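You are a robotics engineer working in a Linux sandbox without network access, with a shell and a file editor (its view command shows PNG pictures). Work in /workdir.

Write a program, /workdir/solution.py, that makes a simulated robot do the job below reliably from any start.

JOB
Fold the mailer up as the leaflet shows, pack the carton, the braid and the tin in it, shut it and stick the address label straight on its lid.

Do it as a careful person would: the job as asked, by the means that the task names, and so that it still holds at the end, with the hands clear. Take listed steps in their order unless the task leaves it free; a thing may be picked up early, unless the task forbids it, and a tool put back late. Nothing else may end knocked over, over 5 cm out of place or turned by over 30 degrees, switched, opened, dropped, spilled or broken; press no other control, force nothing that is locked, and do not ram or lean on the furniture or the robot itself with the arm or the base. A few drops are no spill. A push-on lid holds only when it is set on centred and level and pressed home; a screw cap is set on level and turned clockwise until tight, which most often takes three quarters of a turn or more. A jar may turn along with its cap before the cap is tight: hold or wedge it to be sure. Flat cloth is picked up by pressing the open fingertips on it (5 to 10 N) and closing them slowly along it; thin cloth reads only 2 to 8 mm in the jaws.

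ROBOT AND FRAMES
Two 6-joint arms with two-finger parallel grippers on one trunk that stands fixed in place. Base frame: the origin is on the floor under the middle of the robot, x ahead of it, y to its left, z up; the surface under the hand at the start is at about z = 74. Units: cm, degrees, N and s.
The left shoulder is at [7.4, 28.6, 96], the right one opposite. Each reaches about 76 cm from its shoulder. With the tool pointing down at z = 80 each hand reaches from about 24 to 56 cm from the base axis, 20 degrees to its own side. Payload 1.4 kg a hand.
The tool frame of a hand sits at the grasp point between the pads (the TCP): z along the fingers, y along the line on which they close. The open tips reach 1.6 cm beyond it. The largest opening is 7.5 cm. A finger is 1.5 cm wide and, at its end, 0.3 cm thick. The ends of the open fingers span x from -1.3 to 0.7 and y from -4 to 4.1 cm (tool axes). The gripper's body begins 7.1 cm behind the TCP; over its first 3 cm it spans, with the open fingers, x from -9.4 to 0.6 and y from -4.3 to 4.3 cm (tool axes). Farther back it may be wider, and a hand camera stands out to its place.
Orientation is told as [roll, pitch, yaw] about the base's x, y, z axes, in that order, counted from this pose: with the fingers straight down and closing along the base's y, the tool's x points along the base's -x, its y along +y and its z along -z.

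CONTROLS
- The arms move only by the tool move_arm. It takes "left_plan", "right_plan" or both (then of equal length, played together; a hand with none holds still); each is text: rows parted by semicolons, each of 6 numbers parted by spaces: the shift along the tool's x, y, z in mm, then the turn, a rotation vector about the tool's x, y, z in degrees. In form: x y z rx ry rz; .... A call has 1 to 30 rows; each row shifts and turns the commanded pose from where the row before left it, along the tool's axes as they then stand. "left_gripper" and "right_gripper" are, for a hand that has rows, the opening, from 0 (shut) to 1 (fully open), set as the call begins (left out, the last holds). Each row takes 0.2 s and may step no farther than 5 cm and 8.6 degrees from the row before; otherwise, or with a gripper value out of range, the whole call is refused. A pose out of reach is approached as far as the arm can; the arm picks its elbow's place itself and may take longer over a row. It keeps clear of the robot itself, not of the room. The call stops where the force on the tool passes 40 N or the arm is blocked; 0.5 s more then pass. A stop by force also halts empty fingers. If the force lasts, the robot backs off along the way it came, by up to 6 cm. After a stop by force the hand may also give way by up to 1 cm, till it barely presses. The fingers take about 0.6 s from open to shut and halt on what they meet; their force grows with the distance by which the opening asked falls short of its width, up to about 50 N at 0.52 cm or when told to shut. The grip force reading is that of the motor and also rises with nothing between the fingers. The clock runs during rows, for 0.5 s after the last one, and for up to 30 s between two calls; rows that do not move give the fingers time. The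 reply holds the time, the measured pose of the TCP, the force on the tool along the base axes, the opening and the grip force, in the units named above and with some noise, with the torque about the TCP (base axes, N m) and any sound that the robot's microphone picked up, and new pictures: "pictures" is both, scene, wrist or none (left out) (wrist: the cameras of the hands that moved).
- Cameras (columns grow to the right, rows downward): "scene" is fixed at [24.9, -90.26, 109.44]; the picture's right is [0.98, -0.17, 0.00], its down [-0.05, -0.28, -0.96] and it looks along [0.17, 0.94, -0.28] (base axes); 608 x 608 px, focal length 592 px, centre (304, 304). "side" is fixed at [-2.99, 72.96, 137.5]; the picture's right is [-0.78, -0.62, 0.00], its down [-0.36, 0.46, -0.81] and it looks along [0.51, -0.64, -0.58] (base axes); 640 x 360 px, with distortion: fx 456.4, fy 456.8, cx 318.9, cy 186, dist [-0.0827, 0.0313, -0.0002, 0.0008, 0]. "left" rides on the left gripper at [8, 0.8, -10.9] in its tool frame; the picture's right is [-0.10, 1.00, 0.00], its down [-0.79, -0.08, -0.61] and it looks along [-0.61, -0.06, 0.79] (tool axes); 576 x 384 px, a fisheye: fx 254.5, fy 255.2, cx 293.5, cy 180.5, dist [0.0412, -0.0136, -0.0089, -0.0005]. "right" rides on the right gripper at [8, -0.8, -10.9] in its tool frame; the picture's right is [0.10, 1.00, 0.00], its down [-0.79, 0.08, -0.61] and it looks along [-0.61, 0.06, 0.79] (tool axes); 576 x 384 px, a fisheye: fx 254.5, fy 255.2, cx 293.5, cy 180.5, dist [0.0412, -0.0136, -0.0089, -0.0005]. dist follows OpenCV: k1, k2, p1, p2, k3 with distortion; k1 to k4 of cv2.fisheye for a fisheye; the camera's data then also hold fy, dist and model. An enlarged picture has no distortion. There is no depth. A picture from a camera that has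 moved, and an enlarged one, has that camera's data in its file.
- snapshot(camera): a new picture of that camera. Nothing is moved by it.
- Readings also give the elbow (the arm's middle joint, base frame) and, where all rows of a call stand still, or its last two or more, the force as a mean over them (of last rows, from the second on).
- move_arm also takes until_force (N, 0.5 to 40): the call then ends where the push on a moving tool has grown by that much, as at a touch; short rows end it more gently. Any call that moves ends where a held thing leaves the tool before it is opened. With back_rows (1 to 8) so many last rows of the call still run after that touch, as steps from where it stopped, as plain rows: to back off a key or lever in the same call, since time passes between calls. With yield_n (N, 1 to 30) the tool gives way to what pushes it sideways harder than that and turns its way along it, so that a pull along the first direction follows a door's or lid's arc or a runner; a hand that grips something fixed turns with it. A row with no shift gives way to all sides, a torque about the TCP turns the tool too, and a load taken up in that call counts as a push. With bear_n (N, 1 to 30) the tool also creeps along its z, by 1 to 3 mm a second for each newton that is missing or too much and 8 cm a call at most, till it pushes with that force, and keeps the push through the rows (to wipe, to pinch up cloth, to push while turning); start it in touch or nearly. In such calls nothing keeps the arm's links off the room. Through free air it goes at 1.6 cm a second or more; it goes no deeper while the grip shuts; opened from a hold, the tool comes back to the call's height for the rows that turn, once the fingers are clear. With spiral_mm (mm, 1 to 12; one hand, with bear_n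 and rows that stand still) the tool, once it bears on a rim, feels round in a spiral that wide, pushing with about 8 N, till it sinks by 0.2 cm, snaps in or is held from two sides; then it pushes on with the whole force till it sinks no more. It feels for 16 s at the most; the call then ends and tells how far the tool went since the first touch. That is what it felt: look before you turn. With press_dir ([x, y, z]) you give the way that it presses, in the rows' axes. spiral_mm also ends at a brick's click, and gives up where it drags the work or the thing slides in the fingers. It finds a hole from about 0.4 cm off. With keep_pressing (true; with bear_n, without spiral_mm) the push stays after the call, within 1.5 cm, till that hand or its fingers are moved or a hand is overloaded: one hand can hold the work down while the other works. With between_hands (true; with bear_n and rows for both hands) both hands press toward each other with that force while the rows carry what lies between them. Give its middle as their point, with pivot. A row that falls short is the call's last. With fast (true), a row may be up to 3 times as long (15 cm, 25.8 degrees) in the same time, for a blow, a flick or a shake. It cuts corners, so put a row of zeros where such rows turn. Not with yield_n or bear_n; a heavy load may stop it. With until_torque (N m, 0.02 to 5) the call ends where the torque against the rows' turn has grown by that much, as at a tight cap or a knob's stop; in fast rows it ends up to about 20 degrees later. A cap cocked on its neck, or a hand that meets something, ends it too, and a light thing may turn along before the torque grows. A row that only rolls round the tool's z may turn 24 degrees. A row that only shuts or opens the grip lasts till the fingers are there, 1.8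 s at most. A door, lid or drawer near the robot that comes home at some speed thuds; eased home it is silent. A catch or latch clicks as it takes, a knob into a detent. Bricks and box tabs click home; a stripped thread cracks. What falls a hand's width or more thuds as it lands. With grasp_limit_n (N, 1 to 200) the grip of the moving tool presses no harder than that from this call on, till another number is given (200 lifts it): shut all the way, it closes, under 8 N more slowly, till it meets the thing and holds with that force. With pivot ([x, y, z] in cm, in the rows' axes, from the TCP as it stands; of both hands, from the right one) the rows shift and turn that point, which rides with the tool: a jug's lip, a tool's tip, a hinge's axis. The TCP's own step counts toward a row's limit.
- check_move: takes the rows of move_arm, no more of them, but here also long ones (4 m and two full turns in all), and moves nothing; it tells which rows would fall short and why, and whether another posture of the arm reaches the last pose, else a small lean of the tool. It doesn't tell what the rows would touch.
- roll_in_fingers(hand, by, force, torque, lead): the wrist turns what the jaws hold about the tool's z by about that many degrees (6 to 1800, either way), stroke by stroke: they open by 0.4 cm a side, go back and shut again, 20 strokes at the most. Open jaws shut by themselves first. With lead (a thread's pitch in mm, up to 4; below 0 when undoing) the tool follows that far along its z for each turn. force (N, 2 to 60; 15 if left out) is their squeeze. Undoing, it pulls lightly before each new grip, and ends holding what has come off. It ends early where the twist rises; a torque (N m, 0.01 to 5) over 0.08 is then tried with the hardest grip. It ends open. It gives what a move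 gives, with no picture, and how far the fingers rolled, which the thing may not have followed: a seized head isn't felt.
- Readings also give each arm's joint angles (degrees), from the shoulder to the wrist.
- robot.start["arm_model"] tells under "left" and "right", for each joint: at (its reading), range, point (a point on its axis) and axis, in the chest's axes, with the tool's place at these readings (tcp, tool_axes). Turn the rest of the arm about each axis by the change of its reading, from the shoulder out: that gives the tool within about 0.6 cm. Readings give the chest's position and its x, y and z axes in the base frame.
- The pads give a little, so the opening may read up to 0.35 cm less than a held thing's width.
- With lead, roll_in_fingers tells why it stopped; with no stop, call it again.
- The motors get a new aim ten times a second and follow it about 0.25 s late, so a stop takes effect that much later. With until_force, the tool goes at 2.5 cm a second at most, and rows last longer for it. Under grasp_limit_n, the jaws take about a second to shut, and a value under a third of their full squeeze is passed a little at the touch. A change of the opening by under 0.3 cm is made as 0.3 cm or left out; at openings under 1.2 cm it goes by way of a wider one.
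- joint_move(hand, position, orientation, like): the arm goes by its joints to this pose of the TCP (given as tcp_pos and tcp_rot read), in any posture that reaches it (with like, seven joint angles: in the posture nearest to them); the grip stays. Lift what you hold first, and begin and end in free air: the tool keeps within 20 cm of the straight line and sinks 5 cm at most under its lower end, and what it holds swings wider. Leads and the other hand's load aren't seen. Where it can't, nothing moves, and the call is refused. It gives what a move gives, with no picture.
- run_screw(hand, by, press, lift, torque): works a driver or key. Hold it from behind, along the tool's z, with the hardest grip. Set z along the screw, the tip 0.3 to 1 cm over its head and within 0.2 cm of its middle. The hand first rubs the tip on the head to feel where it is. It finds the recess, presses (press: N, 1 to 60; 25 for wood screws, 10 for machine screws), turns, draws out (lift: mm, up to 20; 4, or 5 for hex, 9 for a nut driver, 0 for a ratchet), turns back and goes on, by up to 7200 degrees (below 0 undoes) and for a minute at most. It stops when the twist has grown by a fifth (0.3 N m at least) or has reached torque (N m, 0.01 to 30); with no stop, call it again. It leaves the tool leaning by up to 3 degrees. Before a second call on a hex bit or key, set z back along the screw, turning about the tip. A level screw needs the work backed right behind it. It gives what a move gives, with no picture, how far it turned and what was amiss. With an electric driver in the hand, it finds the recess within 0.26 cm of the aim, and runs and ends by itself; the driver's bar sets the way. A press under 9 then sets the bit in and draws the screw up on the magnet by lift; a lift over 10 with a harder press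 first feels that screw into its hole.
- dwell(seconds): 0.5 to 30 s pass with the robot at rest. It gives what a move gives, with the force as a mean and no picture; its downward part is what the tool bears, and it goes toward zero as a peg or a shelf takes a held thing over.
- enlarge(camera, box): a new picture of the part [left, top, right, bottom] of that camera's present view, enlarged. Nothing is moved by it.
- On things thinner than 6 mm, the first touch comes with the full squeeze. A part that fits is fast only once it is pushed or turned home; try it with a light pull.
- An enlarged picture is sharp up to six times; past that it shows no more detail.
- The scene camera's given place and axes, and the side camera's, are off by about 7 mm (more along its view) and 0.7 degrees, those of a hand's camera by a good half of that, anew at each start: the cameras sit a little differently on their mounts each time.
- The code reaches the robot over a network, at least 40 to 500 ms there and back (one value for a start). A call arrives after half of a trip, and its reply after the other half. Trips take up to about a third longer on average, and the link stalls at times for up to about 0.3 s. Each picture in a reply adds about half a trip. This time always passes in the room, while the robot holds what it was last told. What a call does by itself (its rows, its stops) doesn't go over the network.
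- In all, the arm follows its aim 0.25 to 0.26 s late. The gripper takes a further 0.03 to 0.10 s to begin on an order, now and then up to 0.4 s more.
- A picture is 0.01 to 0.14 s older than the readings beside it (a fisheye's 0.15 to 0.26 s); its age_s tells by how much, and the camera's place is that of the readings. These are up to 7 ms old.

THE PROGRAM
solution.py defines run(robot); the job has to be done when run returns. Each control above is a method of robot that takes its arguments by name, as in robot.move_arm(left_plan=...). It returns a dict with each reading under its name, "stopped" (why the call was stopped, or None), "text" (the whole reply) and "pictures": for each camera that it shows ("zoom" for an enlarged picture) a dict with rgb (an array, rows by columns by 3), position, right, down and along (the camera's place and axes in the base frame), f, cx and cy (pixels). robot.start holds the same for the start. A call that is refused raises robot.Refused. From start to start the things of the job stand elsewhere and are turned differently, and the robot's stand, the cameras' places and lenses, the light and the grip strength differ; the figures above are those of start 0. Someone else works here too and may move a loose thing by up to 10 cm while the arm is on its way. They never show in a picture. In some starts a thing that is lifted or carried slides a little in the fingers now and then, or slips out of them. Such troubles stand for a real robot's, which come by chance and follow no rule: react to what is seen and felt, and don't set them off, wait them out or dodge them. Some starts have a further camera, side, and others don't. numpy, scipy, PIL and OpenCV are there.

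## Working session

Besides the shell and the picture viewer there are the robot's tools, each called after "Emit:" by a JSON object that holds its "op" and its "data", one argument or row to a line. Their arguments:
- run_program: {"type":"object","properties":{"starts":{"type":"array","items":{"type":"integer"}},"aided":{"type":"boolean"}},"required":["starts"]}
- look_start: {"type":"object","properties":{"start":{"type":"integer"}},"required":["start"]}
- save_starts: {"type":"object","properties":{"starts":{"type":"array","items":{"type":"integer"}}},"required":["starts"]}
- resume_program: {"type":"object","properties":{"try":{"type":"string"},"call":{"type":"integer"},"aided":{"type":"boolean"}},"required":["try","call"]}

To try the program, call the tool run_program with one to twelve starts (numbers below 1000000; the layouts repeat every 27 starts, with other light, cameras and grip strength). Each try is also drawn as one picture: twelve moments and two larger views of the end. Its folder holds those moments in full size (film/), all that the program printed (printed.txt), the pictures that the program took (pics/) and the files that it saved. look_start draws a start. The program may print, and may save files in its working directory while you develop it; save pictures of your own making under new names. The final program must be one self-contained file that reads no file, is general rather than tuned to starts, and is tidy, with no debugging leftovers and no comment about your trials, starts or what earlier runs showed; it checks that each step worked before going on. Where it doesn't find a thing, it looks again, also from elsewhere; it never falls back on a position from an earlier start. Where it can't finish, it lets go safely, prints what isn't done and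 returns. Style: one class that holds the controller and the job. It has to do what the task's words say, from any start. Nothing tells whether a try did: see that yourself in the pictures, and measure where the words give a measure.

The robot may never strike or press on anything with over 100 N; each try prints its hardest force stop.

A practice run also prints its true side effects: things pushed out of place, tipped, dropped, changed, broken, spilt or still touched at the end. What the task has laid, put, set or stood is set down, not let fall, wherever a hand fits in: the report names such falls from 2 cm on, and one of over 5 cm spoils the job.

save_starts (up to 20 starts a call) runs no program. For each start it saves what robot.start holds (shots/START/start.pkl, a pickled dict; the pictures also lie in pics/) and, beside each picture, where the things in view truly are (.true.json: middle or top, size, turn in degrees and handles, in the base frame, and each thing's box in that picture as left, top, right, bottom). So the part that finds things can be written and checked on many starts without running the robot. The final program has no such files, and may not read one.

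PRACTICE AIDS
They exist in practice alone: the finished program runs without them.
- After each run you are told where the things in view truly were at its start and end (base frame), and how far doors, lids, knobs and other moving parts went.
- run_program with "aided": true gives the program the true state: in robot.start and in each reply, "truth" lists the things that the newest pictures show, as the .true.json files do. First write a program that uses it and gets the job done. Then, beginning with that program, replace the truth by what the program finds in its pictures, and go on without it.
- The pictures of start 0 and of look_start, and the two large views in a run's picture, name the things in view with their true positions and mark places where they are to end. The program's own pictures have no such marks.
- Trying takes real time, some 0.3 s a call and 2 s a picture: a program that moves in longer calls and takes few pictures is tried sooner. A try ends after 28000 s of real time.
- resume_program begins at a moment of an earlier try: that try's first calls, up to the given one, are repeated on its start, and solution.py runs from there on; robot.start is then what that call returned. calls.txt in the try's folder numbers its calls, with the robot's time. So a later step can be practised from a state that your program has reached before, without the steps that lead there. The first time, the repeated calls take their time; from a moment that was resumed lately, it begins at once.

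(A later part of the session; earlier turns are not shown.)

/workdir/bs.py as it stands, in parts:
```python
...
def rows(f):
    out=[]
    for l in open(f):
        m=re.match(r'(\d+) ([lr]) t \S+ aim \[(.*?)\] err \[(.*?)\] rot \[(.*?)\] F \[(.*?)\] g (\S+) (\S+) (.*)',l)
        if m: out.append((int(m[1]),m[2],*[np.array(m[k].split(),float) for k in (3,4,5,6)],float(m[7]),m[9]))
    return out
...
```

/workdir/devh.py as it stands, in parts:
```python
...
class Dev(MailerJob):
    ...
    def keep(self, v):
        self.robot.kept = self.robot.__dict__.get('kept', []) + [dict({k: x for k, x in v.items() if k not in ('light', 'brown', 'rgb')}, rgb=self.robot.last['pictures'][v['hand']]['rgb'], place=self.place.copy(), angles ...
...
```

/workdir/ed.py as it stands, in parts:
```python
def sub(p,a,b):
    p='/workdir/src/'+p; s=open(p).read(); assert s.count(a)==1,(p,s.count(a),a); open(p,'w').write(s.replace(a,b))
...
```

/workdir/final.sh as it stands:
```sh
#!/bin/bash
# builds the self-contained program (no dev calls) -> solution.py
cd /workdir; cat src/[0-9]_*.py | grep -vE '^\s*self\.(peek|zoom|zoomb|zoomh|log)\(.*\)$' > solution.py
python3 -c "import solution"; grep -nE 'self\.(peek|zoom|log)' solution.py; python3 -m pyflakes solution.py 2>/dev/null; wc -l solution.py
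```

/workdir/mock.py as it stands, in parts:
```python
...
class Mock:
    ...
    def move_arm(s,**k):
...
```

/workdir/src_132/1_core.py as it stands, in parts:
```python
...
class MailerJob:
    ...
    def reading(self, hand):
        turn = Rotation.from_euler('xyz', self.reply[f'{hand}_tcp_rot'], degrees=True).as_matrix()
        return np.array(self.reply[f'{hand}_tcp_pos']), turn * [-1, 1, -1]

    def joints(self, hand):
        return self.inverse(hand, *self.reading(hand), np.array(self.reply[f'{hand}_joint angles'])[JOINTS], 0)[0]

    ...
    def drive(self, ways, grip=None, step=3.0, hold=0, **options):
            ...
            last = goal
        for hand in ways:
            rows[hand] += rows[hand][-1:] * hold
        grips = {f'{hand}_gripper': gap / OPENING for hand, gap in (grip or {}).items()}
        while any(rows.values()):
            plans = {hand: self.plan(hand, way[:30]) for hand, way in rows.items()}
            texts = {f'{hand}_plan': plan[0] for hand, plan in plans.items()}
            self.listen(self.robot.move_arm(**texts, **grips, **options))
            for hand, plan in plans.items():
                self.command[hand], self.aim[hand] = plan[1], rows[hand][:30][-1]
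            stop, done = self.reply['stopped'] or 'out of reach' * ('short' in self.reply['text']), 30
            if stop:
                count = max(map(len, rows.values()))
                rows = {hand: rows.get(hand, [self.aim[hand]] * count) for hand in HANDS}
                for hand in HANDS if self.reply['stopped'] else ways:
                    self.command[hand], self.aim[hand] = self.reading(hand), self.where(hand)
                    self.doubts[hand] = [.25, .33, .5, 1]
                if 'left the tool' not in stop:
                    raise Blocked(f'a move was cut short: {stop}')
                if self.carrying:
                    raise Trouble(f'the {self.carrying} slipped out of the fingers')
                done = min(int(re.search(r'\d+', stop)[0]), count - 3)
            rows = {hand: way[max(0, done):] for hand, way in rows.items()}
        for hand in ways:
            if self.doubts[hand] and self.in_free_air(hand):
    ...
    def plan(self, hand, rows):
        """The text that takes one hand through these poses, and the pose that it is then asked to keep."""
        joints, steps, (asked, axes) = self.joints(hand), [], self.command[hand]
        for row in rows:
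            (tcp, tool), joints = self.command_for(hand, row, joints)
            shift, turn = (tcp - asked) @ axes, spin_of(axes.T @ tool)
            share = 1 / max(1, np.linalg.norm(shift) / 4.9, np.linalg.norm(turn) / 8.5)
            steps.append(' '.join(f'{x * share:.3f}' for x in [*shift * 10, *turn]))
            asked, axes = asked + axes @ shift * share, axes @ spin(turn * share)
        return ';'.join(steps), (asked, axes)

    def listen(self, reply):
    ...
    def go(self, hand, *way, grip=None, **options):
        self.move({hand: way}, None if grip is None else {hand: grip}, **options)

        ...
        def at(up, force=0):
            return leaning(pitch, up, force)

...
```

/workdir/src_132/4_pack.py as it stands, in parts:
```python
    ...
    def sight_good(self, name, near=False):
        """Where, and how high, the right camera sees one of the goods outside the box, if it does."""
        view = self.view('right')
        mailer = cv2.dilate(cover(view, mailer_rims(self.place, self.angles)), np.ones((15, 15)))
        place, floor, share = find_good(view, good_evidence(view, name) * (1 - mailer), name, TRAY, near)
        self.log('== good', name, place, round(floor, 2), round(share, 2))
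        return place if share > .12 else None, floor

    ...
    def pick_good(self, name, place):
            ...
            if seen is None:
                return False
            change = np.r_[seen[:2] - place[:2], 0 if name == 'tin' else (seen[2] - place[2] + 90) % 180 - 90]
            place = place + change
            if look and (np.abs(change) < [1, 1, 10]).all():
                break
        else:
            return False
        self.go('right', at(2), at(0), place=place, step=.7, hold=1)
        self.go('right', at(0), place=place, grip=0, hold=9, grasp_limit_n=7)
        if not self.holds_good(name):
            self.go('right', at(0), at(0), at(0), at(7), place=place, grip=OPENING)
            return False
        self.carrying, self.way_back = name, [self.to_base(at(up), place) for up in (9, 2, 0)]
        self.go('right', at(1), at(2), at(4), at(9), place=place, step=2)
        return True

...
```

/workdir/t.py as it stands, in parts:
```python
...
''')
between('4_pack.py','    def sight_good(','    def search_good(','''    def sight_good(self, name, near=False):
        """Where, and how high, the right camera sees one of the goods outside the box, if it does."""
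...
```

```bash
cd /workdir
cat src/5_lid.py src/6_label.py
```

```text
    # ------------------------------------------------------------ shutting the lid

    def on_lid(self, point, axes, part=(0, 0, TIP), push=(0, 0, 0), **angles):
        """A pose that rides on the lid: the point as on the flat blank, the axes as for the upright lid."""
        turn, shift = panel_frames({**self.angles, **angles})['lid']
        return pose(shift + turn @ point, turn @ spin(-90 * U) @ axes, part, push)

    def pinch_lid(self, hand, out=0, up=0, push=(0, 0, 0), **angles):
        """The pose in which the jaws straddle the lid's side, over its wing."""
        return self.on_lid((SIDE[hand] * (5.5 + out), LID + 6.2 + up, 0), along(hand, 68), push=push, **angles)

    def by_wing(self, hand, angle, out=0, up=0, gap=5.5):
        """The pose with the front fingertip on a wing that stands at this angle."""
        g = SIDE[hand]
        return self.on_lid((g * (WING + 3.8 * cos(angle) + out), LID + 5.8 + up, 3.8 * sin(angle)), along(hand, 68),
                           (0, g * gap / 2, TIP))

    def poke(self, name, u, v, force=0, off=0, **angles):
        """The pose with the right hand's shut fingertips on the outside of the lid or the tuck."""
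        turn, shift = panel_frames({**self.angles, **angles})[name]
        return pose(shift + turn @ (u, v, -CARD / 2 - off), along('right', 35, 15), tip_for(35), force * turn[:, 2])

    def on_tuck(self, angle, lid=44, force=6, off=0):
        return self.poke('tuck', -3, TUCK + 4.8, force, off, lid=lid, tuck=angle)

    def on_top(self, lid, force=0, off=0):
        return self.poke('lid', 1, TUCK - 1.5, force, off, lid=lid)

    def make_room_for_lid(self):
        """Brings the box to where the hands best reach the hardest poses of shutting it."""
        poses = [(hand, self.by_wing(hand, -25, 0, up)) for hand in HANDS for up in (0, 4.3)]
        poses += [('left', self.pinch_lid('left', out, lid=lid)) for out, lid in ((0, 0), (0, 60), (5, 60))]
        poses += [('right', target) for target in (self.on_tuck(0, off=3), self.on_tuck(70), self.on_tuck(125, 60))]
        self.look(HANDS, ['lid'])
        self.move_box(grid(range(-13, 18, 2), range(-6, 7, 2)) @ [1, 1j], poses)

    def take_by_lid(self):
        """The left hand comes down over the lid's side and pinches it."""
        self.go('left', lifted(self.pinch_lid('left', 4.5, 4.5), -7 * V), self.pinch_lid('left', 4, 4.5), grip=5)
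        self.go('left', self.pinch_lid('left', 2, 1.5), self.pinch_lid('left', .6), step=2)
        self.go('left', self.pinch_lid('left', .6), grip=0, hold=4, grasp_limit_n=200)
        if self.gap('left') < .08:
            raise Trouble('the lid was missed')
        self.go('left', self.pinch_lid('left', .6, 0, -4 * Z))

    def crease_wing(self, hand):
        """Sweeps a wing inward and pinches it flat on the lid."""
        for _ in range(3):
            self.go(hand, self.by_wing(hand, -25, 0, 4.3), self.by_wing(hand, -25), grip=5.5, step=2)
            self.go(hand, *[self.by_wing(hand, a) for a in range(-25, 136, 16)], step=1)
            self.go(hand, self.pinch_lid(hand), grip=0, hold=4, step=.5, grasp_limit_n=200)
            self.peek(hand)
            if self.gap(hand) > .37:
                return
            self.go(hand, *[self.pinch_lid(hand)] * 3, self.pinch_lid(hand, 2, 1.5), self.pinch_lid(hand, 4, 4.5),
                    grip=5.5)
        raise Trouble(f'the {hand} wing would not fold')

    def crease_wings(self):
        """Creases both wings so that they spring back about square to the lid; the left hand keeps hold of it."""
        self.take_by_lid()
        self.go('right', lifted(self.by_wing('right', 0, 0, 4.5), -7 * V), grip=5.5)
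        self.crease_wing('right')
        self.go('left', self.pinch_lid('left', .6))
        self.go('left', *[self.pinch_lid('left', .6)] * 3, self.pinch_lid('left', 2, 1.5),
                self.pinch_lid('left', 4.5, 4.5), grip=4)
        self.crease_wing('left')
        self.go('right', self.pinch_lid('right'), *[self.by_wing('right', a) for a in range(135, 74, -15)],
                self.by_wing('right', 75, 3), grip=5.5, step=1.5)
        self.angles.update({'left wing': 172, 'right wing': 102})

    def fold_tuck(self):
        """The left hand brings the lid part way down, and the right one folds the tuck in behind the front wall."""
        def holder(lid, against=(0, 0, 0)):
            push = -4 * Z - .8 * np.minimum(against, (0, 9, 0))
            return self.to_base(self.pinch_lid('left', 0, 0, push, lid=lid), place)

        place, lid = self.place, 0
        folding, entering = [(a, 44) for a in np.linspace(10, 125, 12)], [(125, a) for a in (48, 52, 56, 60)]
        for _ in range(4):
            self.drive({'left': [holder(a) for a in np.linspace(lid, 44, 7)],
                        'right': [self.to_base(lifted(self.on_tuck(0, force=0), (17, 0, 3)))]}, {'right': 0}, step=1.5)
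            self.go('right', self.on_tuck(0, force=0, off=3), self.on_tuck(0, force=0, off=.5), step=2)
            for stage, step in ((folding, 1), (entering, .7)):
                self.drive({'right': [self.to_base(self.on_tuck(*state)) for state in stage],
                            'left': [holder(state[1], self.on_tuck(*state)[2][:3]) for state in stage]},
                           step=step, hold=1)
            away = [self.on_tuck(112, 60, 0, 1), lifted(self.on_tuck(100, 60, 0, 1), 6 * Z),
                    self.hover('right', (5, -6, 16), along('right', 20, 10))]
            self.drive({'right': [self.to_base(target) for target in away], 'left': [holder(60)]})
            self.zoom((0, 0, 8))
            propped, self.angles['lid'] = self.where('left')[0][2] - self.aim['left'][0][2] > .2, 60
            if self.measure(['right'], 'tuck', [0, 20, 40, 60, 110]) > 85 and not propped:
                return
            lid = 60
        raise Trouble('the tuck would not go in')

    def shut_lid(self):
        """The right hand takes the lid over from the left one and presses it home."""
        self.go('right', self.on_top(60, 0, 2))
        self.go('right', self.on_top(60), self.on_top(62, 3), step=.7)
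        pinch = lifted(self.to_mailer(self.aim['left']), 0)
        self.go('left', pinch, pinch, lifted(pinch, -5 * U), grip=2.2, step=1)
        self.go('left', lifted(pinch, (-6, 0, 5)), self.hover('left', (-15, -3, 16), along('left', 25)))
        self.angles.update({'tuck': 88, 'left wing': 100, 'right wing': 100})
        for force in (20, 25, 30):
            self.go('right', *[self.on_top(a, 3) for a in range(66, 85, 6)], step=.5)
            self.press('right', lambda up, push: self.on_top(91, push, up), force)
            clear = lifted(self.on_top(50, 0, 3), (5, 0, 3))
            self.go('right', self.on_top(90), self.on_top(70, 0, 1), self.on_top(50, 0, 3), clear)
            self.go('right', self.hover('right', (12, -3, 16), along('right', 15)), grip=OPENING)
            self.angles['lid'] = 91
            lid = likeliest(self.look(), self.place, self.angles, 'lid', range(55, 92, 4))
            self.log('== lid', lid)
            if lid > 80:
                return
            self.go('right', clear, self.on_top(50, 0, 1), grip=0)
        raise Trouble('the lid would not stay shut')

    # ------------------------------------------------------------ the label

    def spot_label(self):
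        """Looks at the feeder until the label is seen from straight in front of it; gives its place."""
        place, sure = np.r_[self.feeder.mean(0) - (3, 0), -90], False
        for up in (9, 5, 5, 12, 5, 5):
            def at(pitch):
                return pose((0, -3.2, FEEDER + up), across('left', 0, pitch))

            pitch = self.least_pitch('left', lambda p: [at(p)], range(0, 46, 5), place)
            self.drive({'left': self.swing('left', at(pitch), place)}, {'left': OPENING}, step=4)
            seen, share = find_label(self.view('left'), place, FEEDER)
            self.log('== label', seen, share)
            if share > .45:
                if sure and (np.abs(seen - place) < [1.5, 1.5, 6]).all():
                    corners = seen[:2] @ [1, 1j] + np.exp(1j * np.radians(seen[2])) * FEEDER_CORNERS
                    self.feeder = np.c_[corners.real, corners.imag]
                    return seen
                place = seen
            sure = share > .45
        raise Trouble('the label was not found')

    @staticmethod
    def picking(turn, tilt, side):
        """Poses in the label's frame: before its free end, round it, pinching it, and peeling it off."""
        axes, low = edgewise(turn, tilt, side), np.array([0, -2.4, FEEDER + .1])
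        back, tip = -unit(axes[:, 2] * [1, 1, 0]), np.array([0, -1.45 - 1.5 * cos(tilt), FEEDER + 1.5 * sin(tilt)])
        points = low + 4 * back + 5 * Z, low + 3.5 * back, low, tip, tip + 2 * Z, tip + 8 * Z
        return [pose(point, axes) for point in points]

    @staticmethod
    def laying(turn, side, v=0):
        """Poses that set the label's far end on the lid, lower the rest and then back out from under it."""
        points = (0, -.95, 7.5), (0, -.95, 5.1), (0, -2.15, 3.3), (0, -2.65, 1.1), (0, -5.55, 1.3), (-6, -5.8, 7)
        return [pose(np.add((LABEL_AT, v, HEIGHT + CARD / 2), point), edgewise(turn, 40, side)) for point in points]

    def plan_label(self, label):
        """The way of holding the label and the place for the box that leave the arms most room."""
        room, plans = [u + 1j * v for u in range(-14, 15, 2) for v in range(-6, 7, 2)], []
        for side, turn in ((-1, 0), (-1, 8), (-1, -15), (1, 0), (1, -15), (1, -30)):
            leeway, tilt = max((min(2.5, self.leeway('left', self.picking(turn, tilt, side)[1::2], label)), tilt)
                               for tilt in (45, 38, 30))
            plans.append((2.5 - leeway + abs(turn) / 50 + side / 2, turn, tilt, side))
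        best = np.inf,
        for cost, turn, tilt, side in sorted(plans):
            if cost < best[0]:
                poses = [('left', self.laying(turn + by, side)[k]) for by, k in ((5, 0), (-5, 0), (0, 4), (0, 5))]
                place, more = self.roomy_place(room, poses + [('right', self.dab(LABEL_AT - 2, 5))], 2.5)
                best = min(best, (cost + more, turn, tilt, side, place), key=lambda plan: plan[0])
        self.log('== plan', best)
        return best[1:]

    def turn_box(self, goal):
        """Slides the shut box to a place between a fingertip of each hand."""
        def at(hand, out, up=0, force=0):
            return leaning(hand, pitches[hand], out, up, force)

        def leaning(hand, pitch, out=0, up=0, force=0):
            g = SIDE[hand]
            return pose((g * (OUTER + .35 + out), 0, 3 + up), across(hand, 25, pitch), push=-g * force * U)

        pitches = {hand: max(self.least_pitch(hand, lambda p: [leaning(hand, p), leaning(hand, p, 4, 8)],
                                              range(10, 51, 5), place) for place in (self.place, goal))
                   for hand in HANDS}
        self.move({hand: [at(hand, 4, 8), at(hand, 3, 3), at(hand, 1)] for hand in HANDS}, BOTH_SHUT)
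        self.move({hand: [at(hand, 0), at(hand, 0, 0, 6)] for hand in HANDS}, step=.4, hold=1)
        self.drive({hand: [self.to_base(at(hand, 0, 0, 6), place) for place in np.linspace(self.place, goal, 5)]
                    for hand in HANDS}, step=1, hold=1)
        self.place = goal
        self.move({hand: [at(hand, 0), at(hand, 1.5), at(hand, 3, 3), at(hand, 4, 8), self.aside(hand)]
                   for hand in HANDS})

    def pick_label(self, label, turn, tilt, side):
        """Pinches the label's free end and peels it off the feeder."""
        above, before, around, pinch, *peeling = self.picking(turn, tilt, side)
        self.drive({'left': self.swing('left', above, label)}, {'left': 3})
        self.go('left', before, place=label, step=2)
        self.go('left', around, place=label, step=.7, hold=1)
        self.go('left', pinch, place=label, grip=0, hold=5, step=.4, grasp_limit_n=20)
        self.go('left', peeling[0], place=label, step=.5)
        self.go('left', peeling[1], place=label, step=1)

    def dab(self, u, v, up=0, force=0):
        """The pose with the right hand's shut fingertips on the label."""
        return pose((u, v, HEIGHT + CARD / 2 + up), along('right', 40, -12), tip_for(30), -force * Z)

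    def lay_label(self, turn, side):
        """Lays the held label on the lid from its far end on, and smooths it down; tells whether it was in the hand."""
        above = self.laying(turn, side)[0]
        self.go('right', self.hover('right', (12.5, 5.5, 15), along('right', 15)), grip=OPENING)
        self.drive({'left': self.swing('left', lifted(above, (-14, -2, 2))) + [self.to_base(above)]}, hold=1)
        tcp, tool, _ = self.where('left')
        hanging = frame_of(self.place)[1] @ spin(-47 * U)
        (out, askew), share = find_held_label(self.view('right'), tcp + TIP * tool[:, 2], hanging)
        self.log('== held', np.array([out, askew, share]))
        if share < .4:
            return False
        ways = (self.laying(turn - part * askew, side, -.7 * part * out) for part in (1, .7, .4) if share > .7)
        above, *lowering, out, away = next((way for way in ways if self.reaches('left', way)), self.laying(turn, side))
        beside = pose((13, 3, 12), along('right', 40))
        self.move({'left': [above], 'right': [beside]}, {'right': 0}, hold=1)
        self.go('left', *lowering, step=.5)
        self.go('right', self.dab(LABEL_AT, 2.8, 3), self.dab(LABEL_AT, 2.8, 1))
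        top, _ = self.press('right', lambda up, push: self.dab(LABEL_AT, 2.8, up, push), 9)
        self.go('left', lowering[-1], grip=1, hold=3)
        self.go('left', out, step=.4)
        self.go('right', self.dab(LABEL_AT, 2.8, top), self.dab(LABEL_AT, 2.8, top + 2), beside)
        self.go('left', away, step=2)
        self.drive({'left': self.swing('left', self.aside('left', 23))})
        self.go('right', self.dab(LABEL_AT, 2.8, top + 3))
        way = []
        for k, v in enumerate(np.linspace(3.6, -3.6, 10)):
            u = LABEL_AT + 1.5 * (-1) ** k
            way += [self.dab(u, v, top + up, push) for up, push in [(.8, 0), (0, 0), *[(0, 6)] * 3, (0, 0), (.8, 0)]]
        self.go('right', *way, step=.8)
        return True

    def stick_label(self):
        """Takes the label from the feeder and sticks it on the lid."""
        for _ in range(3):
            self.move({hand: [self.aside(hand)] for hand in HANDS}, BOTH_OPEN)
            label = self.spot_label()
            turn, tilt, side, goal = self.plan_label(label)
            if np.abs(goal - self.place).max() > .1:
                self.drive({'left': self.swing('left', self.aside('left'))})
                self.turn_box(goal)
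                label = self.spot_label()
            self.pick_label(label, turn, tilt, side)
            self.look(['right'])
            if self.lay_label(turn, side):
                break
        else:
            raise Trouble('the label could not be picked up')
        self.go('right', self.dab(LABEL_AT, 0, 6), self.hover('right', (-3, -1, 15), along('right')), grip=OPENING)
        place, share = find_label(self.view('right'), self.place, HEIGHT + CARD / 2, 12)
        self.log('== stuck', place, share)
        self.go('right', self.hover('right', (14, -3, 17), along('right')))
        if share < .5 or abs(place[2] - self.place[2]) > 8:
            raise Trouble('the label is not seen straight on the lid')
```

```bash
cd /workdir && sed -n 500,548p src/0_head.py; cat src/2_drag.py; cat exp.py | head -30
```

```text
    corner, step = np.asarray(near[:2]) - reach, .2
    top = top_view(view, whiteness(view), corner, (10 * reach, 10 * reach), step, height)
    place, contrast = best_place(np.nan_to_num(top - np.nanmedian(top)), corner, step, LABEL, range(-150, -29, 3))
    change, share = fit_white(view, points_at, [1, 1, 8, .4], (8, 5, 3))
    return place + change[:3], share * (contrast > .2)


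def find_held_label(view, tip, axes):
    """How far the label that hangs from a fingertip has slid out and turned, and how surely it is seen."""
    def points_at(x):
        return tip + (points @ spin(Z * x[2]).T + x[[0, 1, 3]]) @ (axes @ spin(U * x[4])).T

    points = rim(rectangle(LABEL) + (0, LABEL[1] / 2 - LABEL_GRIP), .3)
    points = points[points[:, 0, 1] > 1]
    x, share = fit_white(view, points_at, [.6, .6, 6, .3, 4], (12, 8, 5, 3))
    return x[1:3], share


def climb(score, steps):
    """The numbers near zero with the best score, found in ever smaller steps."""
    x, best = np.zeros(len(steps)), score(np.zeros(len(steps)))
    for share in (1, 1, .5, .5, .25, .25, .12):
        for step in np.r_[np.diag(steps), -np.diag(steps)] * share:
            while step.any() and (value := score(x + step)) > best:
                x, best = x + step, value
    return x


def good_evidence(view, name, card=None):
    """Per pixel +1 for the colour of one of the goods, -1 for any other, and 0 on the camera's own hand.

    `card` marks pixels that mostly show card, if that is what the thing lies on.
    """
    _, mixes, level = GOODS[name]
    value = (view['rgb'] @ np.float32(mixes).T).min(-1) / (view['rgb'].sum(-1) + 30)
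    if card is not None:
        value -= .75 * max(0, np.median(value[card]))
    return cv2.morphologyEx(np.clip(2 * value / level - 2, -1, 1), cv2.MORPH_CLOSE, np.ones((7, 7))) * ~own_hand(view)


def good_cover(view, name, place, floor, sides=True, more=0):
    """The pixels that one of the goods covers, with its sides or with its top alone."""
    size, turns, (origin, axes) = GOODS[name][0] + more, np.arange(0, 360, 20), frame_of(place)
    top = rim(np.c_[cos(turns), sin(turns)] * size[:2] / 2 if name == 'tin' else rectangle(size), .7)[:, 0]
    points = np.r_[top + THICK * Z, top * [1, size[2] / size[1], 1]] if sides else top + THICK * Z
    hull = cv2.convexHull(np.int32(np.clip(project(view, origin + floor * Z + points @ axes.T), -2000, 2000) * 8))
    return cv2.fillConvexPoly(np.zeros(view['light'].shape, np.uint8), hull, 1, cv2.LINE_8, 3) > 0



    # ------------------------------------------------------------ placing the blank

    def look_around(self):
        """Brings the hands over the table and finds the blank, the tray and the feeder with its label's free end."""
        def station(x, y, z, axes):
            return {hand: self.to_base(pose((SIDE[hand] * y, x, z), axes(hand)), (0, 0, -90)) for hand in HANDS}

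        stations = [station(30, 13, 25, across),
                    station(36, 20, 20, lambda hand: along(hand, 0, 10)),
                    station(33, 24, 21, lambda hand: across(hand, 0, -8))]
        ways = {}
        for hand in HANDS:
            now, goal = self.joints(hand), self.posture(hand, stations[0][hand])[0]
            ways[hand] = [self.forward(hand, now + (goal - now) * t)[:2] + (np.zeros(6),) for t in (.25, .5, .75)]
        self.drive(ways, step=4)
        for _ in range(2):
            views = self.survey(stations)
            self.edge = table_edge(views, self.place)
            things = slate_things(views, self.place, self.edge)
            self.log('== edge', self.edge)
            sides = [[thing for thing in things if g * (thing[:, 1].mean() - self.place[1]) > 15] for g in (-1, 1)]
            if all(sides):
                self.tray, feeder = (min(side, key=lambda thing: np.linalg.norm(thing.mean(0) - self.place[:2]))
                                     for side in sides)
                self.feeder = cv2.convexHull(np.float32([*feeder, *feeder - (OVERHANG, 0)]))[:, 0]
                self.log('== things', self.tray.mean(0), self.feeder.mean(0))
                return
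            stations = [station(32, 16, 27, across), station(38, 30, 24, lambda hand: across(hand, 0, -8))]
        raise Trouble('the tray and the label feeder were not both found')

    def crowding(self, places, outline):
        """By how much points (u + iv) of the mailer, at each of these places, come too near the tray and the feeder."""
        spots = (places[..., :2] @ [1, 1j])[..., None] + np.exp(1j * np.radians(places[..., 2:])) * outline
        rows, columns = np.clip(spots.real * 4, 0, 399).astype(int), np.clip(spots.imag * 4 + 300, 0, 599).astype(int)
        total = 0
        for thing, room in ((self.tray, 1), (self.feeder, 2)):
            inside = cv2.fillPoly(np.zeros((400, 600), np.uint8), [np.int32(thing[:, ::-1] * 4 + [300, 0])], 1)
            distance = (ndimage.distance_transform_edt(1 - inside) - ndimage.distance_transform_edt(inside)) / 4
            total = total + np.maximum(0, room - distance[rows, columns].min(-1)) ** 1.5
        return total

    def free_place(self, outline, x, y):
        """A place near (x, y), square to the robot, at which these points of the mailer have room."""
        places = grid(x + np.arange(-.5, 2.1, .5), np.arange(-16, 16.1, .5), np.arange(-100, -79, 2.5))
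        cost = 12 * self.crowding(places, outline) + np.abs(places - [x, y, -90]) @ [3, 1, .7]
        return places[cost.argmin()]

    def sliding_path(self, goal):
        """Places through which the blank gets toward the goal without sweeping anything aside.

        The blank may turn less than the fingers do; the path ends early where that would be a risk.
        """
        detours = grid(np.arange(-8, 7, 2), np.arange(-8, 9, 2), [-.35, 0, .35])
        vias = (self.place + goal) / 2 + detours * [1, 1, goal[2] - self.place[2]]
        paths = np.concatenate([np.linspace(self.place, vias, 7, axis=1), np.linspace(vias, goal, 7, axis=1)[:, 1:]], 1)
        crowding, lagging = (self.crowding(paths - lag * (paths - self.place) * Z, BLANK) for lag in (0, .5))
        cost = 10 * (crowding.sum(1) + lagging[:, :7].sum(1)) + 5 * np.maximum(0, 33 - vias[:, 0])
        best = (cost + np.abs(detours) @ [1, 1, 6]).argmin()
        safe = np.maximum.accumulate(lagging[best])[::3] < crowding[best].max() + 1
        return paths[best, ::3][:max(3, safe.sum())]

    def press_points(self, path):
        """Two points of the blank, one for each hand, that stay in easy reach all along the path."""
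        card = np.zeros((200, 200), np.uint8)
        for name, panel in PANELS.items():
            if self.angles.get(name, 0) < 10:
                cv2.fillPoly(card, [np.int32(np.array(panel[3])[:, ::-1] * 3 + 100)], 1)
        card, best = cv2.erode(card, np.ones((9, 9))), (np.inf, None)
        for u, v, slant in np.ndindex(7, 6, 7):
            line = spin(Z * (10 * slant - 30 - 90 - (path[0, 2] + path[-1, 2]) / 2))[:, 0]
            points = {hand: np.array([2 * u - 6, 2 * v - 6, CARD]) + SIDE[hand] * 9.5 * line for hand in HANDS}
            if all(card[tuple(np.int32(point[:2] * 3 + 100))] for point in points.values()):
                cost = .1 * np.hypot(2 * u - 6, 2 * v - 9) + .3 * abs(slant - 3)
                for hand, point in points.items():
                    spots = np.array([origin + axes @ point for origin, axes in map(frame_of, path)])
                    far = np.linalg.norm(spots[:, :2] - self.arms[hand]['points'][0, :2], axis=1).max()
                    cost += max(0, far - 46) ** 1.5 / 2 + 2 * max(0, 30 - spots[:, 0].min())
                best = min(best, (cost, points), key=lambda choice: choice[0])
        return best[1]

    def slide(self, path):
        """Drags the flat blank along a path with a fingertip of each hand."""
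        square, ways = (0, 0, -90), {}
        for hand, point in self.press_points(path).items():
            spots = [spin(Z * 90) @ (origin + axes @ point - TABLE * Z) for origin, axes in map(frame_of, path)]

            def at(k, up=0, push=(0, 0, 0), hand=hand, spots=spots):
                pitch = self.least_pitch(hand, lambda p: [pose(spots[k] + z * Z, across(hand, 12, p)) for z in (0, 6)],
                                         range(0, 46, 5), square)
                return self.to_base(pose(spots[k] + up * Z, across(hand, 12, pitch), tip_for(pitch), push), square)

            pulls = [7 * step / max(.4, np.linalg.norm(step)) - 8 * Z for step in np.diff(spots, axis=0)]
            last = len(spots) - 1
            ways[hand] = ([at(0, 7), at(0, 1)], [at(0, -.2), at(0, -.1, -8 * Z), at(0, -.1, pulls[0])],
                          [at(k + 1, -.1, pull) for k, pull in enumerate(pulls)],
                          [at(last, -.1, -8 * Z), at(last, .3), at(last, 1), at(last, 8)])
        for k, (step, hold) in enumerate(((3, 0), (.4, 0), (1, 1), (3, 0))):
            self.drive({hand: ways[hand][k] for hand in HANDS}, BOTH_SHUT, step, hold)

    def station(self, u, v, z, axes):
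        return {hand: self.to_base(pose((SIDE[hand] * u, v, z), axes(hand))) for hand in HANDS}

    def square_up(self):
        """Brings the blank to its working place and calibrates the arms there."""
        elbow_room = [u + 1j * v for u in (-23, 19) for v in range(-10, 17, 2)]
        goal = self.free_place(np.r_[BLANK, elbow_room], np.clip(39, self.place[0] - 12, self.place[0] + 6), 0)
        near, slack = np.array([1, 1, 3]), np.array([.4, .4, 4])
        for attempt in range(9):
            if (np.abs(goal - self.place) < near * (1 + (attempt > 4))).all():
                self.survey([self.station(15, -4, 11, lambda hand: along(hand, 0, 15)),
                             self.station(9, -6, 12, lambda hand: along(hand, 25, -5)),
                             self.station(12, -1, 10, lambda hand: across(hand, 35, 0)),
                             self.station(10, 2, 12, lambda hand: across(hand, 10, 25))])
                if (np.abs(goal - self.place) < 2.5 * near).all():
                    self.working_place = self.place
                    return
            path = self.sliding_path(goal + np.clip(goal - self.place, -slack, slack))
            self.slide(path)
            self.place = path[-1]
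            self.survey([self.station(11, -6, 17, lambda hand: across(hand, 5, -5))])
        raise Trouble('the blank would not slide to its working place')

    def keep_square(self):
        """Brings the blank back if it has left its working place."""
        if (np.abs(self.place - self.working_place) > [2, 3, 8]).any():
            self.drive({hand: self.swing(hand, self.aside(hand)) for hand in HANDS})
            self.square_up()
```

```bash
cd /workdir && python3 - <<'E'
from ed import *
sub('1_core.py', """            for hand, plan in plans.items():
                self.command[hand], self.aim[hand] = plan[1], rows[hand][:30][-1]
            stop, done = self.reply['stopped'] or 'out of reach' * ('short' in self.reply['text']), 30
""", """            stop, done = self.reply['stopped'] or 'out of reach' * ('short' in self.reply['text']), 30
            if grips and not self.reply['stopped'] and "row 1: the arm can't" in self.reply['text']:
                # A strained arm gives as its jaws open, which ends the call after its first row.
                stop, done, grips = None, 1, {}
            for hand, plan in plans.items():
                self.command[hand], self.aim[hand] = plan[1][:done][-1], rows[hand][:done][-1]
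""")
sub('1_core.py', '''        """The text that takes one hand through these poses, and the pose that it is then asked to keep."""
        joints, steps, (asked, axes) = self.joints(hand), [], self.command[hand]
''', '''        """The text that takes one hand through these poses, and the poses that its rows ask for."""
        joints, steps, commands, (asked, axes) = self.joints(hand), [], [], self.command[hand]
''')
sub('1_core.py', """        return ';'.join(steps), (asked, axes)
""", """            commands.append((asked, axes))
        return ';'.join(steps), commands
""")
sub('4_pack.py', """        self.go('right', at(2), at(0), place=place, step=.7, hold=1)
""", """        for up in (1, 0):
            self.go('right', at(up), place=place, step=.7, hold=1)
            seen = self.sight_good(name, near=True)[0]
            self.log('== low', name, up, None if seen is None else (seen - place))
            if seen is None or np.linalg.norm(seen[:2] - place[:2]) > 1.6:
                self.go('right', at(3), at(7), place=place)
                return False
""")
E
grep -n "\.plan(" *.py | grep -v solution | head
cat > solution.py <<'E'
def run(robot):
    def show(s): print({k: s[k] for k in s if k in ('t', 'right_tcp_pos', 'right_tcp_rot', 'right_force', 'right_torque', 'right_finger_gap', 'stopped')}, [l for l in s['text'].split('\n') if 'short' in l])
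    show(robot.start)
    show(robot.move_arm(right_plan='0 0 0 0 0 0;0 0 0 0 0 0;0 0 0 0 0 0;0 0 -10 0 0 0', right_gripper=.4))
    show(robot.move_arm(right_plan='0 0 0 0 0 0;0 0 0 0 0 0'))
    show(robot.move_arm(right_plan='0 0 -20 0 0 0;0 0 -20 0 0 0'))
    show(robot.move_arm(right_plan='0 0 20 0 0 0;0 0 20 0 0 0'))
E
```

```text
final_099.py:748:            plans = {hand: self.plan(hand, way[:30]) for hand, way in rows.items()}
final_102.py:751:            plans = {hand: self.plan(hand, way[:30]) for hand, way in rows.items()}
final_104.py:759:            plans = {hand: self.plan(hand, way[:30]) for hand, way in rows.items()}
```

Emit:
{"op": "resume_program", "data": {
  "try": "133_start1063",
  "call": 181
}}

```text
start 1063: the program ran to its end; ended at 377 s after 4 calls; force stops 0; side effects: none; picture: runs/137_start1063/film.png
truly, at the start (base frame, cm): mailer middle [45.7, 12.0, 74.1], turned -77.0 degrees; carton middle [45.9, -23.8, 75.2], turned -96.0 degrees; mailer inside top [46.1, 12.1, 74.3], turned -77.0 degrees; braid middle [54.0, -25.1, 75.2], turned -103.0 degrees; tin middle [62.2, -26.5, 75.2], turned -91.0 degrees; address label middle [49.6, 46.2, 81.5], turned -121.0 degrees; mailer front wall middle [37.2, 10.0, 74.1], turned to 0.0 degrees (shut 90.0, open 0.0); mailer left front ear middle [34.7, 21.0, 74.1], turned to -0.0 degrees (shut 90.0, open 0.0); mailer right front ear middle [39.9, -0.9, 74.1], turned to -0.0 degrees (shut 90.0, open 0.0); mailer left outer wall middle [42.7, 24.7, 74.1], turned to -0.0 degrees (shut 90.0, open 0.0); mailer left wall top middle [41.8, 28.5, 74.1], turned to 0.0 degrees (shut 90.0, open 0.0); mailer right outer wall middle [48.7, -0.6, 74.1], turned to -0.0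 degrees (shut 90.0, open 0.0); mailer back wall middle [54.3, 14.0, 74.1], turned to -0.0 degrees (shut 90.0, open 0.0); mailer left inner wall middle [40.9, 32.3, 74.1], turned to 0.0 degrees (shut 90.0, open 0.0); mailer right wall top middle [49.6, -4.5, 74.1], turned to 0.0 degrees (shut 90.0, open 0.0); mailer left back ear middle [51.6, 25.0, 74.1], turned to 0.0 degrees (shut 90.0, open 0.0)
truly, at the end (base frame, cm): mailer middle [39.0, 0.3, 74.1], turned -92.0 degrees; carton middle [45.9, -23.8, 75.2], turned -96.0 degrees; mailer inside top [39.4, 0.3, 74.3], turned -92.0 degrees; braid middle [54.0, -25.1, 75.2], turned -103.0 degrees; tin middle [62.2, -26.5, 75.2], turned -91.0 degrees; address label middle [49.6, 46.2, 81.5], turned -121.0 degrees; mailer right outer wall middle [38.7, -9.0, 77.8], turned to 89.6 degrees (shut 90.0, open 0.0); mailer right inner wall middle [38.7, -8.3, 77.9], turned to 86.3 degrees (shut 90.0, open 0.0); mailer right front ear middle [35.7, -8.6, 77.7], turned to 89.4 degrees (shut 90.0, open 0.0); mailer right wall top middle [38.7, -8.7, 81.4], turned to 93.1 degrees (shut 90.0, open 0.0); mailer right back ear middle [41.7, -8.8, 77.7], turned to 89.4 degrees (shut 90.0, open 0.0); mailer right lid wing middle [44.2, -10.7, 86.3], turned to 0.4 degrees (shut 90.0, open 0.0); mailer front wall middle [33.8, 0.5, 77.8], turned to 88.6 degrees (shut 90.0, open 0.0); mailer back wall middle [44.3, 0.2, 77.8], turned to 88.0 degrees (shut 90.0, open 0.0); mailer left lid wing middle [45.0, 11.0, 86.3], turned to 0.1 degrees (shut 90.0, open 0.0); mailer lid middle [44.6, 0.2, 86.4], turned to -0.2 degrees (shut 90.0, open 0.0)
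truly, parts that move: mailer front wall turns from 90 (shut) to 0 (open) degrees: 0 at the start, -0.1 to 151.1 on the way, 88.6 at the end; mailer left front ear turns from 90 (shut) to 0 (open) degrees: -0 at the start, -44.3 to 172 on the way, 96.9 at the end; mailer right front ear turns from 90 (shut) to 0 (open) degrees: -0 at the start, -44.3 to 172 on the way, 89.4 at the end; mailer left outer wall turns from 90 (shut) to 0 (open) degrees: -0 at the start, -0 to 7.4 on the way, 0.4 at the end; mailer left wall top turns from 90 (shut) to 0 (open) degrees: 0 at the start, 0 to 0 on the way, 0 at the end; mailer right outer wall turns from 90 (shut) to 0 (open) degrees: -0 at the start, -0 to 90.4 on the way, 89.6 at the end; mailer back wall turns from 90 (shut) to 0 (open) degrees: -0 at the start, -0.1 to 88.8 on the way, 88 at the end; mailer left inner wall turns from 90 (shut) to 0 (open) degrees: 0 at the start, 0 to 0 on the way, 0 at the end
{'stopped': None, 't': 371.4, 'right_tcp_pos': [38.36, -7.05, 79.56], 'right_tcp_rot': [9.0, -35.9, -7.9], 'right_force': [2.1, 4.1, 3.6], 'right_torque': [-0.01, 0.27, -0.12], 'right_finger_gap': 0.86} []
{'stopped': None, 't': 373.1, 'right_tcp_pos': [38.33, -7.05, 79.54], 'right_tcp_rot': [9.2, -36.0, -8.0], 'right_force': [-0.5, 1.6, 0.0], 'right_torque': [-0.03, 0.0, -0.01], 'right_finger_gap': 2.98} ["right hand out of reach, approached as far as the arm can: row 1 (row 1: the arm can't take that pose from this posture; short by 0.0 cm and 3.0 degrees)"]
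{'stopped': None, 't': 374.4, 'right_tcp_pos': [38.33, -7.06, 79.54], 'right_tcp_rot': [9.2, -36.0, -8.0], 'right_force': [-0.4, 0.9, 1.0], 'right_torque': [-0.01, 0.02, -0.02], 'right_finger_gap': 2.98} []
{'stopped': None, 't': 375.7, 'right_tcp_pos': [35.27, -8.17, 82.28], 'right_tcp_rot': [9.2, -35.9, -7.7], 'right_force': [3.3, 2.2, -1.9], 'right_torque': [0.06, -0.01, 0.03], 'right_finger_gap': 2.98} []
{'stopped': None, 't': 377.0, 'right_tcp_pos': [37.57, -8.15, 79.08], 'right_tcp_rot': [9.0, -36.0, -8.2], 'right_force': [-2.6, -2.3, 2.1], 'right_torque': [-0.05, 0.0, -0.07], 'right_finger_gap': 2.98} []
```

```bash
cd /workdir && ./final.sh
```

```text
1916 solution.py
```

```bash
cd /workdir && sed -n '373,380p;396,401p' runs/116_start1045/log.txt | cut -c1-330; echo; sed -n '278,285p' runs/077_start27/log.txt | cut -c1-300
```

```text
== press l 18 up 0.65 felt 16 in 3
258 l t 412.5 aim [-9.6   1.76  2.29] err [ 0.57 -0.12 -0.13] rot [-0.4 -1.9 -0.7] F [ 1. -0. 18.] g 1.67 16.9  
259 l t 414.5 aim [-9.6   1.76  2.29] err [0.77 0.04 0.12] rot [ 0.  -2.4 -0.9] F [0. 0. 0.] g 2.42 0.0   left hand out of reach, approached as far as the arm can: row 1 (row 1: the arm can't take that pose from this posture; short by 0.0 cm and 6.0 degrees)[40.1, 25.3, 0.0, 133.4, -15.7, 113.2, 35.7]
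260 r t 415.3 aim [8.71 0.43 3.  ] err [ 0.21  0.03 -0.32] rot [ 0.7 -0.5 -0.7] F [ 1. -3. 20.] g 0.86 56.6  
261 l t 416.0 aim [-8.76  1.8   2.42] err [-0.08  0.14  0.1 ] rot [ 4.5 -4.7  0.5] F [ 5. -2. 15.] g 2.38 0.1  
262 l t 418.2 aim [-8.76  0.3  10.92] err [-1.91 -1.59 -1.69] rot [-0.4 -0.2 -0.2] F [-1.  1. -4.] g 2.99 0.1  
263 l t 420.4 aim [-19.65   0.4    6.35] err [-0.13 -0.04  0.24] rot [0.5 0.6 0.5] F [-0. -0.  2.] g 7.49 0.1  
264 l t 422.8 aim [-7.05  0.4   6.55] err [-0.35 -0.06 -0.14] rot [0.3 1.3 0.2] F [-4. -3.  4.] g 7.49 0.1  
277 l t 440.5 aim [-9.6   1.76  2.23] err [ 0.11 -0.05 -0.02] rot [ 0.1 -0.6 -0.5] F [-1. -1. 18.] g 0.92 21.7  
278 l t 442.7 aim [-9.6   1.76  2.23] err [0.29 0.21 0.28] rot [ 0.8 -1.2 -0.4] F [-1. -0.  0.] g 2.41 0.2   left hand out of reach, approached as far as the arm can: row 1 (row 1: the arm can't take that pose from this posture; short by 0.0 cm and 6.0 degrees)[40.0, 25.1, 0.0, 133.6, -15.7, 114.6, 35.2]
279 r t 443.5 aim [8.71 0.43 3.  ] err [ 0.07  0.1  -0.32] rot [ 0.7 -0.2 -0.2] F [ 0. -2. 19.] g 0.86 56.9  
280 l t 444.2 aim [-9.28  1.99  2.52] err [0.19 0.19 0.21] rot [ 5.1 -4.4  0.4] F [-1. -2. 20.] g 2.4 0.1  
281 l t 446.4 aim [-9.28  0.49 11.02] err [-1.54 -1.83 -1.86] rot [-0.5 -0.1 -0.3] F [ 0.  1. -4.] g 3.0 0.0  
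282 l t 448.6 aim [-19.65   0.4    6.35] err [-0.17 -0.    0.33] rot [0.2 0.4 0.5] F [0. 0. 2.] g 7.5 0.1  

178 r t 312.7 aim [9.2  1.76 2.16] err [-0.31 -0.11 -0.13] rot [-0.4  1.3  0.9] F [ 3. -1. 22.] g 1.45 12.5  
   T 179 lbe=91.0 lfe=94.5 rbe=92.4 rfe=92.5 riw=104.8 row=90.5 rwt=70.0 [[39.1, 7.4, 74.1], -87.0, 0]
180 r t 314.9 aim [9.2  1.76 2.16] err [-0.52  0.1   0.24] rot [0.2 1.8 1.3] F [-0. -1.  1.] g 1.97 0.2   righarm can: row 1 (row 1: the arm can't take that pose from this posture; short by 
181 l t 315.7 aim [-7.92  3.14  3.67] err [-0.38 -0.11 -0.35] rot [0.6 0.3 1.3] F [-2. -0. 13.] g 0.21 50.9  
182 r t 316.5 aim [8.62 1.86 2.41] err [0.11 0.18 0.  ] rot [ 5.   4.8 -1.2] F [-1. -5. 26.] g 1.91 0.1  
183 r t 318.6 aim [ 8.62  0.36 10.91] err [ 1.85 -1.73 -2.34] rot [-0.2  0.2 -0.1] F [ 1.  1. -4.] g 3.0 0.0  
184 r t 320.6 aim [16.21  0.4   6.95] err [0.14 0.07 0.25] rot [ 0.2 -0.5 -0.2] F [ 1. -1.  3.] g 5.42 0.1  
185 r t 322.4 aim [8.34 0.4  7.95] err [-0.29  0.6   1.01] rot [1.6 0.9 0.5] F [ 4. -5.  9.] g 5.38 0.2  
```

```bash
cd /workdir && python3 - <<'E'
from ed import *
sub('1_core.py', """            stop, done = self.reply['stopped'] or 'out of reach' * ('short' in self.reply['text']), 30
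            if grips and not self.reply['stopped'] and "row 1: the arm can't" in self.reply['text']:
                # A strained arm gives as its jaws open, which ends the call after its first row.
                stop, done, grips = None, 1, {}
            for hand, plan in plans.items():
                self.command[hand], self.aim[hand] = plan[1][:done][-1], rows[hand][:done][-1]
""", """            stop, done = self.reply['stopped'] or 'out of reach' * ('short' in self.reply['text']), 30
            # A twisted wrist stays as it is when its jaws open, which ends the call after the first row.
            twisted = re.findall(r"(\\w+) hand out of reach.*row 1: the arm can't.* by 0\\.0 cm", self.reply['text'])
            if twisted and grips and not self.reply['stopped']:
                stop, done, grips = None, 1, {}
            for hand, plan in plans.items():
                tcp, tool = plan[1][:done][-1]
                self.command[hand] = tcp, self.reading(hand)[1] if hand in twisted else tool
                self.aim[hand] = rows[hand][:done][-1]
""")
E
sed -n '/def drive/,/def listen/p' src/1_core.py; awk 'length>120' src/*.py; ./b.sh "$(cat stages1.txt)"
```

```text
    def drive(self, ways, grip=None, step=3.0, hold=0, **options):
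        """Moves the hands through poses of the base frame, in rows no longer than step."""
        rows = {hand: [] for hand in ways}
        last = {hand: self.aim[hand] for hand in ways}
        for k in range(max(map(len, ways.values()))):
            goal = {hand: way[min(k, len(way) - 1)] for hand, way in ways.items()}
            change = {hand: (goal[hand][0] - a[0], spin_of(a[1].T @ goal[hand][1]), goal[hand][2] - a[2])
                      for hand, a in last.items()}
            count = max(int(np.ceil(max(np.linalg.norm(shift) / step, np.linalg.norm(turn) / min(7.5, 4 * step),
                                        np.linalg.norm(push[:3]) / 3, .5) - 1e-6))
                        for shift, turn, push in change.values())
            for hand, (shift, turn, push) in change.items():
                a = last[hand]
                rows[hand] += [(a[0] + shift * t, a[1] @ spin(turn * t), a[2] + push * t)
                               for t in np.arange(1, count + 1) / count]
            last = goal
        for hand in ways:
            rows[hand] += rows[hand][-1:] * hold
        grips = {f'{hand}_gripper': gap / OPENING for hand, gap in (grip or {}).items()}
        while any(rows.values()):
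            plans = {hand: self.plan(hand, way[:30]) for hand, way in rows.items()}
            texts = {f'{hand}_plan': plan[0] for hand, plan in plans.items()}
            self.listen(self.robot.move_arm(**texts, **grips, **options))
            stop, done = self.reply['stopped'] or 'out of reach' * ('short' in self.reply['text']), 30
            # A twisted wrist stays as it is when its jaws open, which ends the call after the first row.
            twisted = re.findall(r"(\w+) hand out of reach.*row 1: the arm can't.* by 0\.0 cm", self.reply['text'])
            if twisted and grips and not self.reply['stopped']:
                stop, done, grips = None, 1, {}
            for hand, plan in plans.items():
                tcp, tool = plan[1][:done][-1]
                self.command[hand] = tcp, self.reading(hand)[1] if hand in twisted else tool
                self.aim[hand] = rows[hand][:done][-1]
            if stop:
                count = max(map(len, rows.values()))
                rows = {hand: rows.get(hand, [self.aim[hand]] * count) for hand in HANDS}
                for hand in HANDS if self.reply['stopped'] else ways:
                    self.command[hand], self.aim[hand] = self.reading(hand), self.where(hand)
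                    self.doubts[hand] = [.25, .33, .5, 1]
                if 'left the tool' not in stop:
                    raise Blocked(f'a move was cut short: {stop}')
                if self.carrying:
                    raise Trouble(f'the {self.carrying} slipped out of the fingers')
                done = min(int(re.search(r'\d+', stop)[0]), count - 3)
            rows = {hand: way[max(0, done):] for hand, way in rows.items()}
        for hand in ways:
            if self.doubts[hand] and self.in_free_air(hand):
                self.settle(hand, self.doubts[hand].pop())

    def plan(self, hand, rows):
        """The text that takes one hand through these poses, and the poses that its rows ask for."""
        joints, steps, commands, (asked, axes) = self.joints(hand), [], [], self.command[hand]
        for row in rows:
            (tcp, tool), joints = self.command_for(hand, row, joints)
            shift, turn = (tcp - asked) @ axes, spin_of(axes.T @ tool)
            share = 1 / max(1, np.linalg.norm(shift) / 4.9, np.linalg.norm(turn) / 8.5)
            steps.append(' '.join(f'{x * share:.3f}' for x in [*shift * 10, *turn]))
            asked, axes = asked + axes @ shift * share, axes @ spin(turn * share)
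            commands.append((asked, axes))
        return ';'.join(steps), commands

    def listen(self, reply):
```

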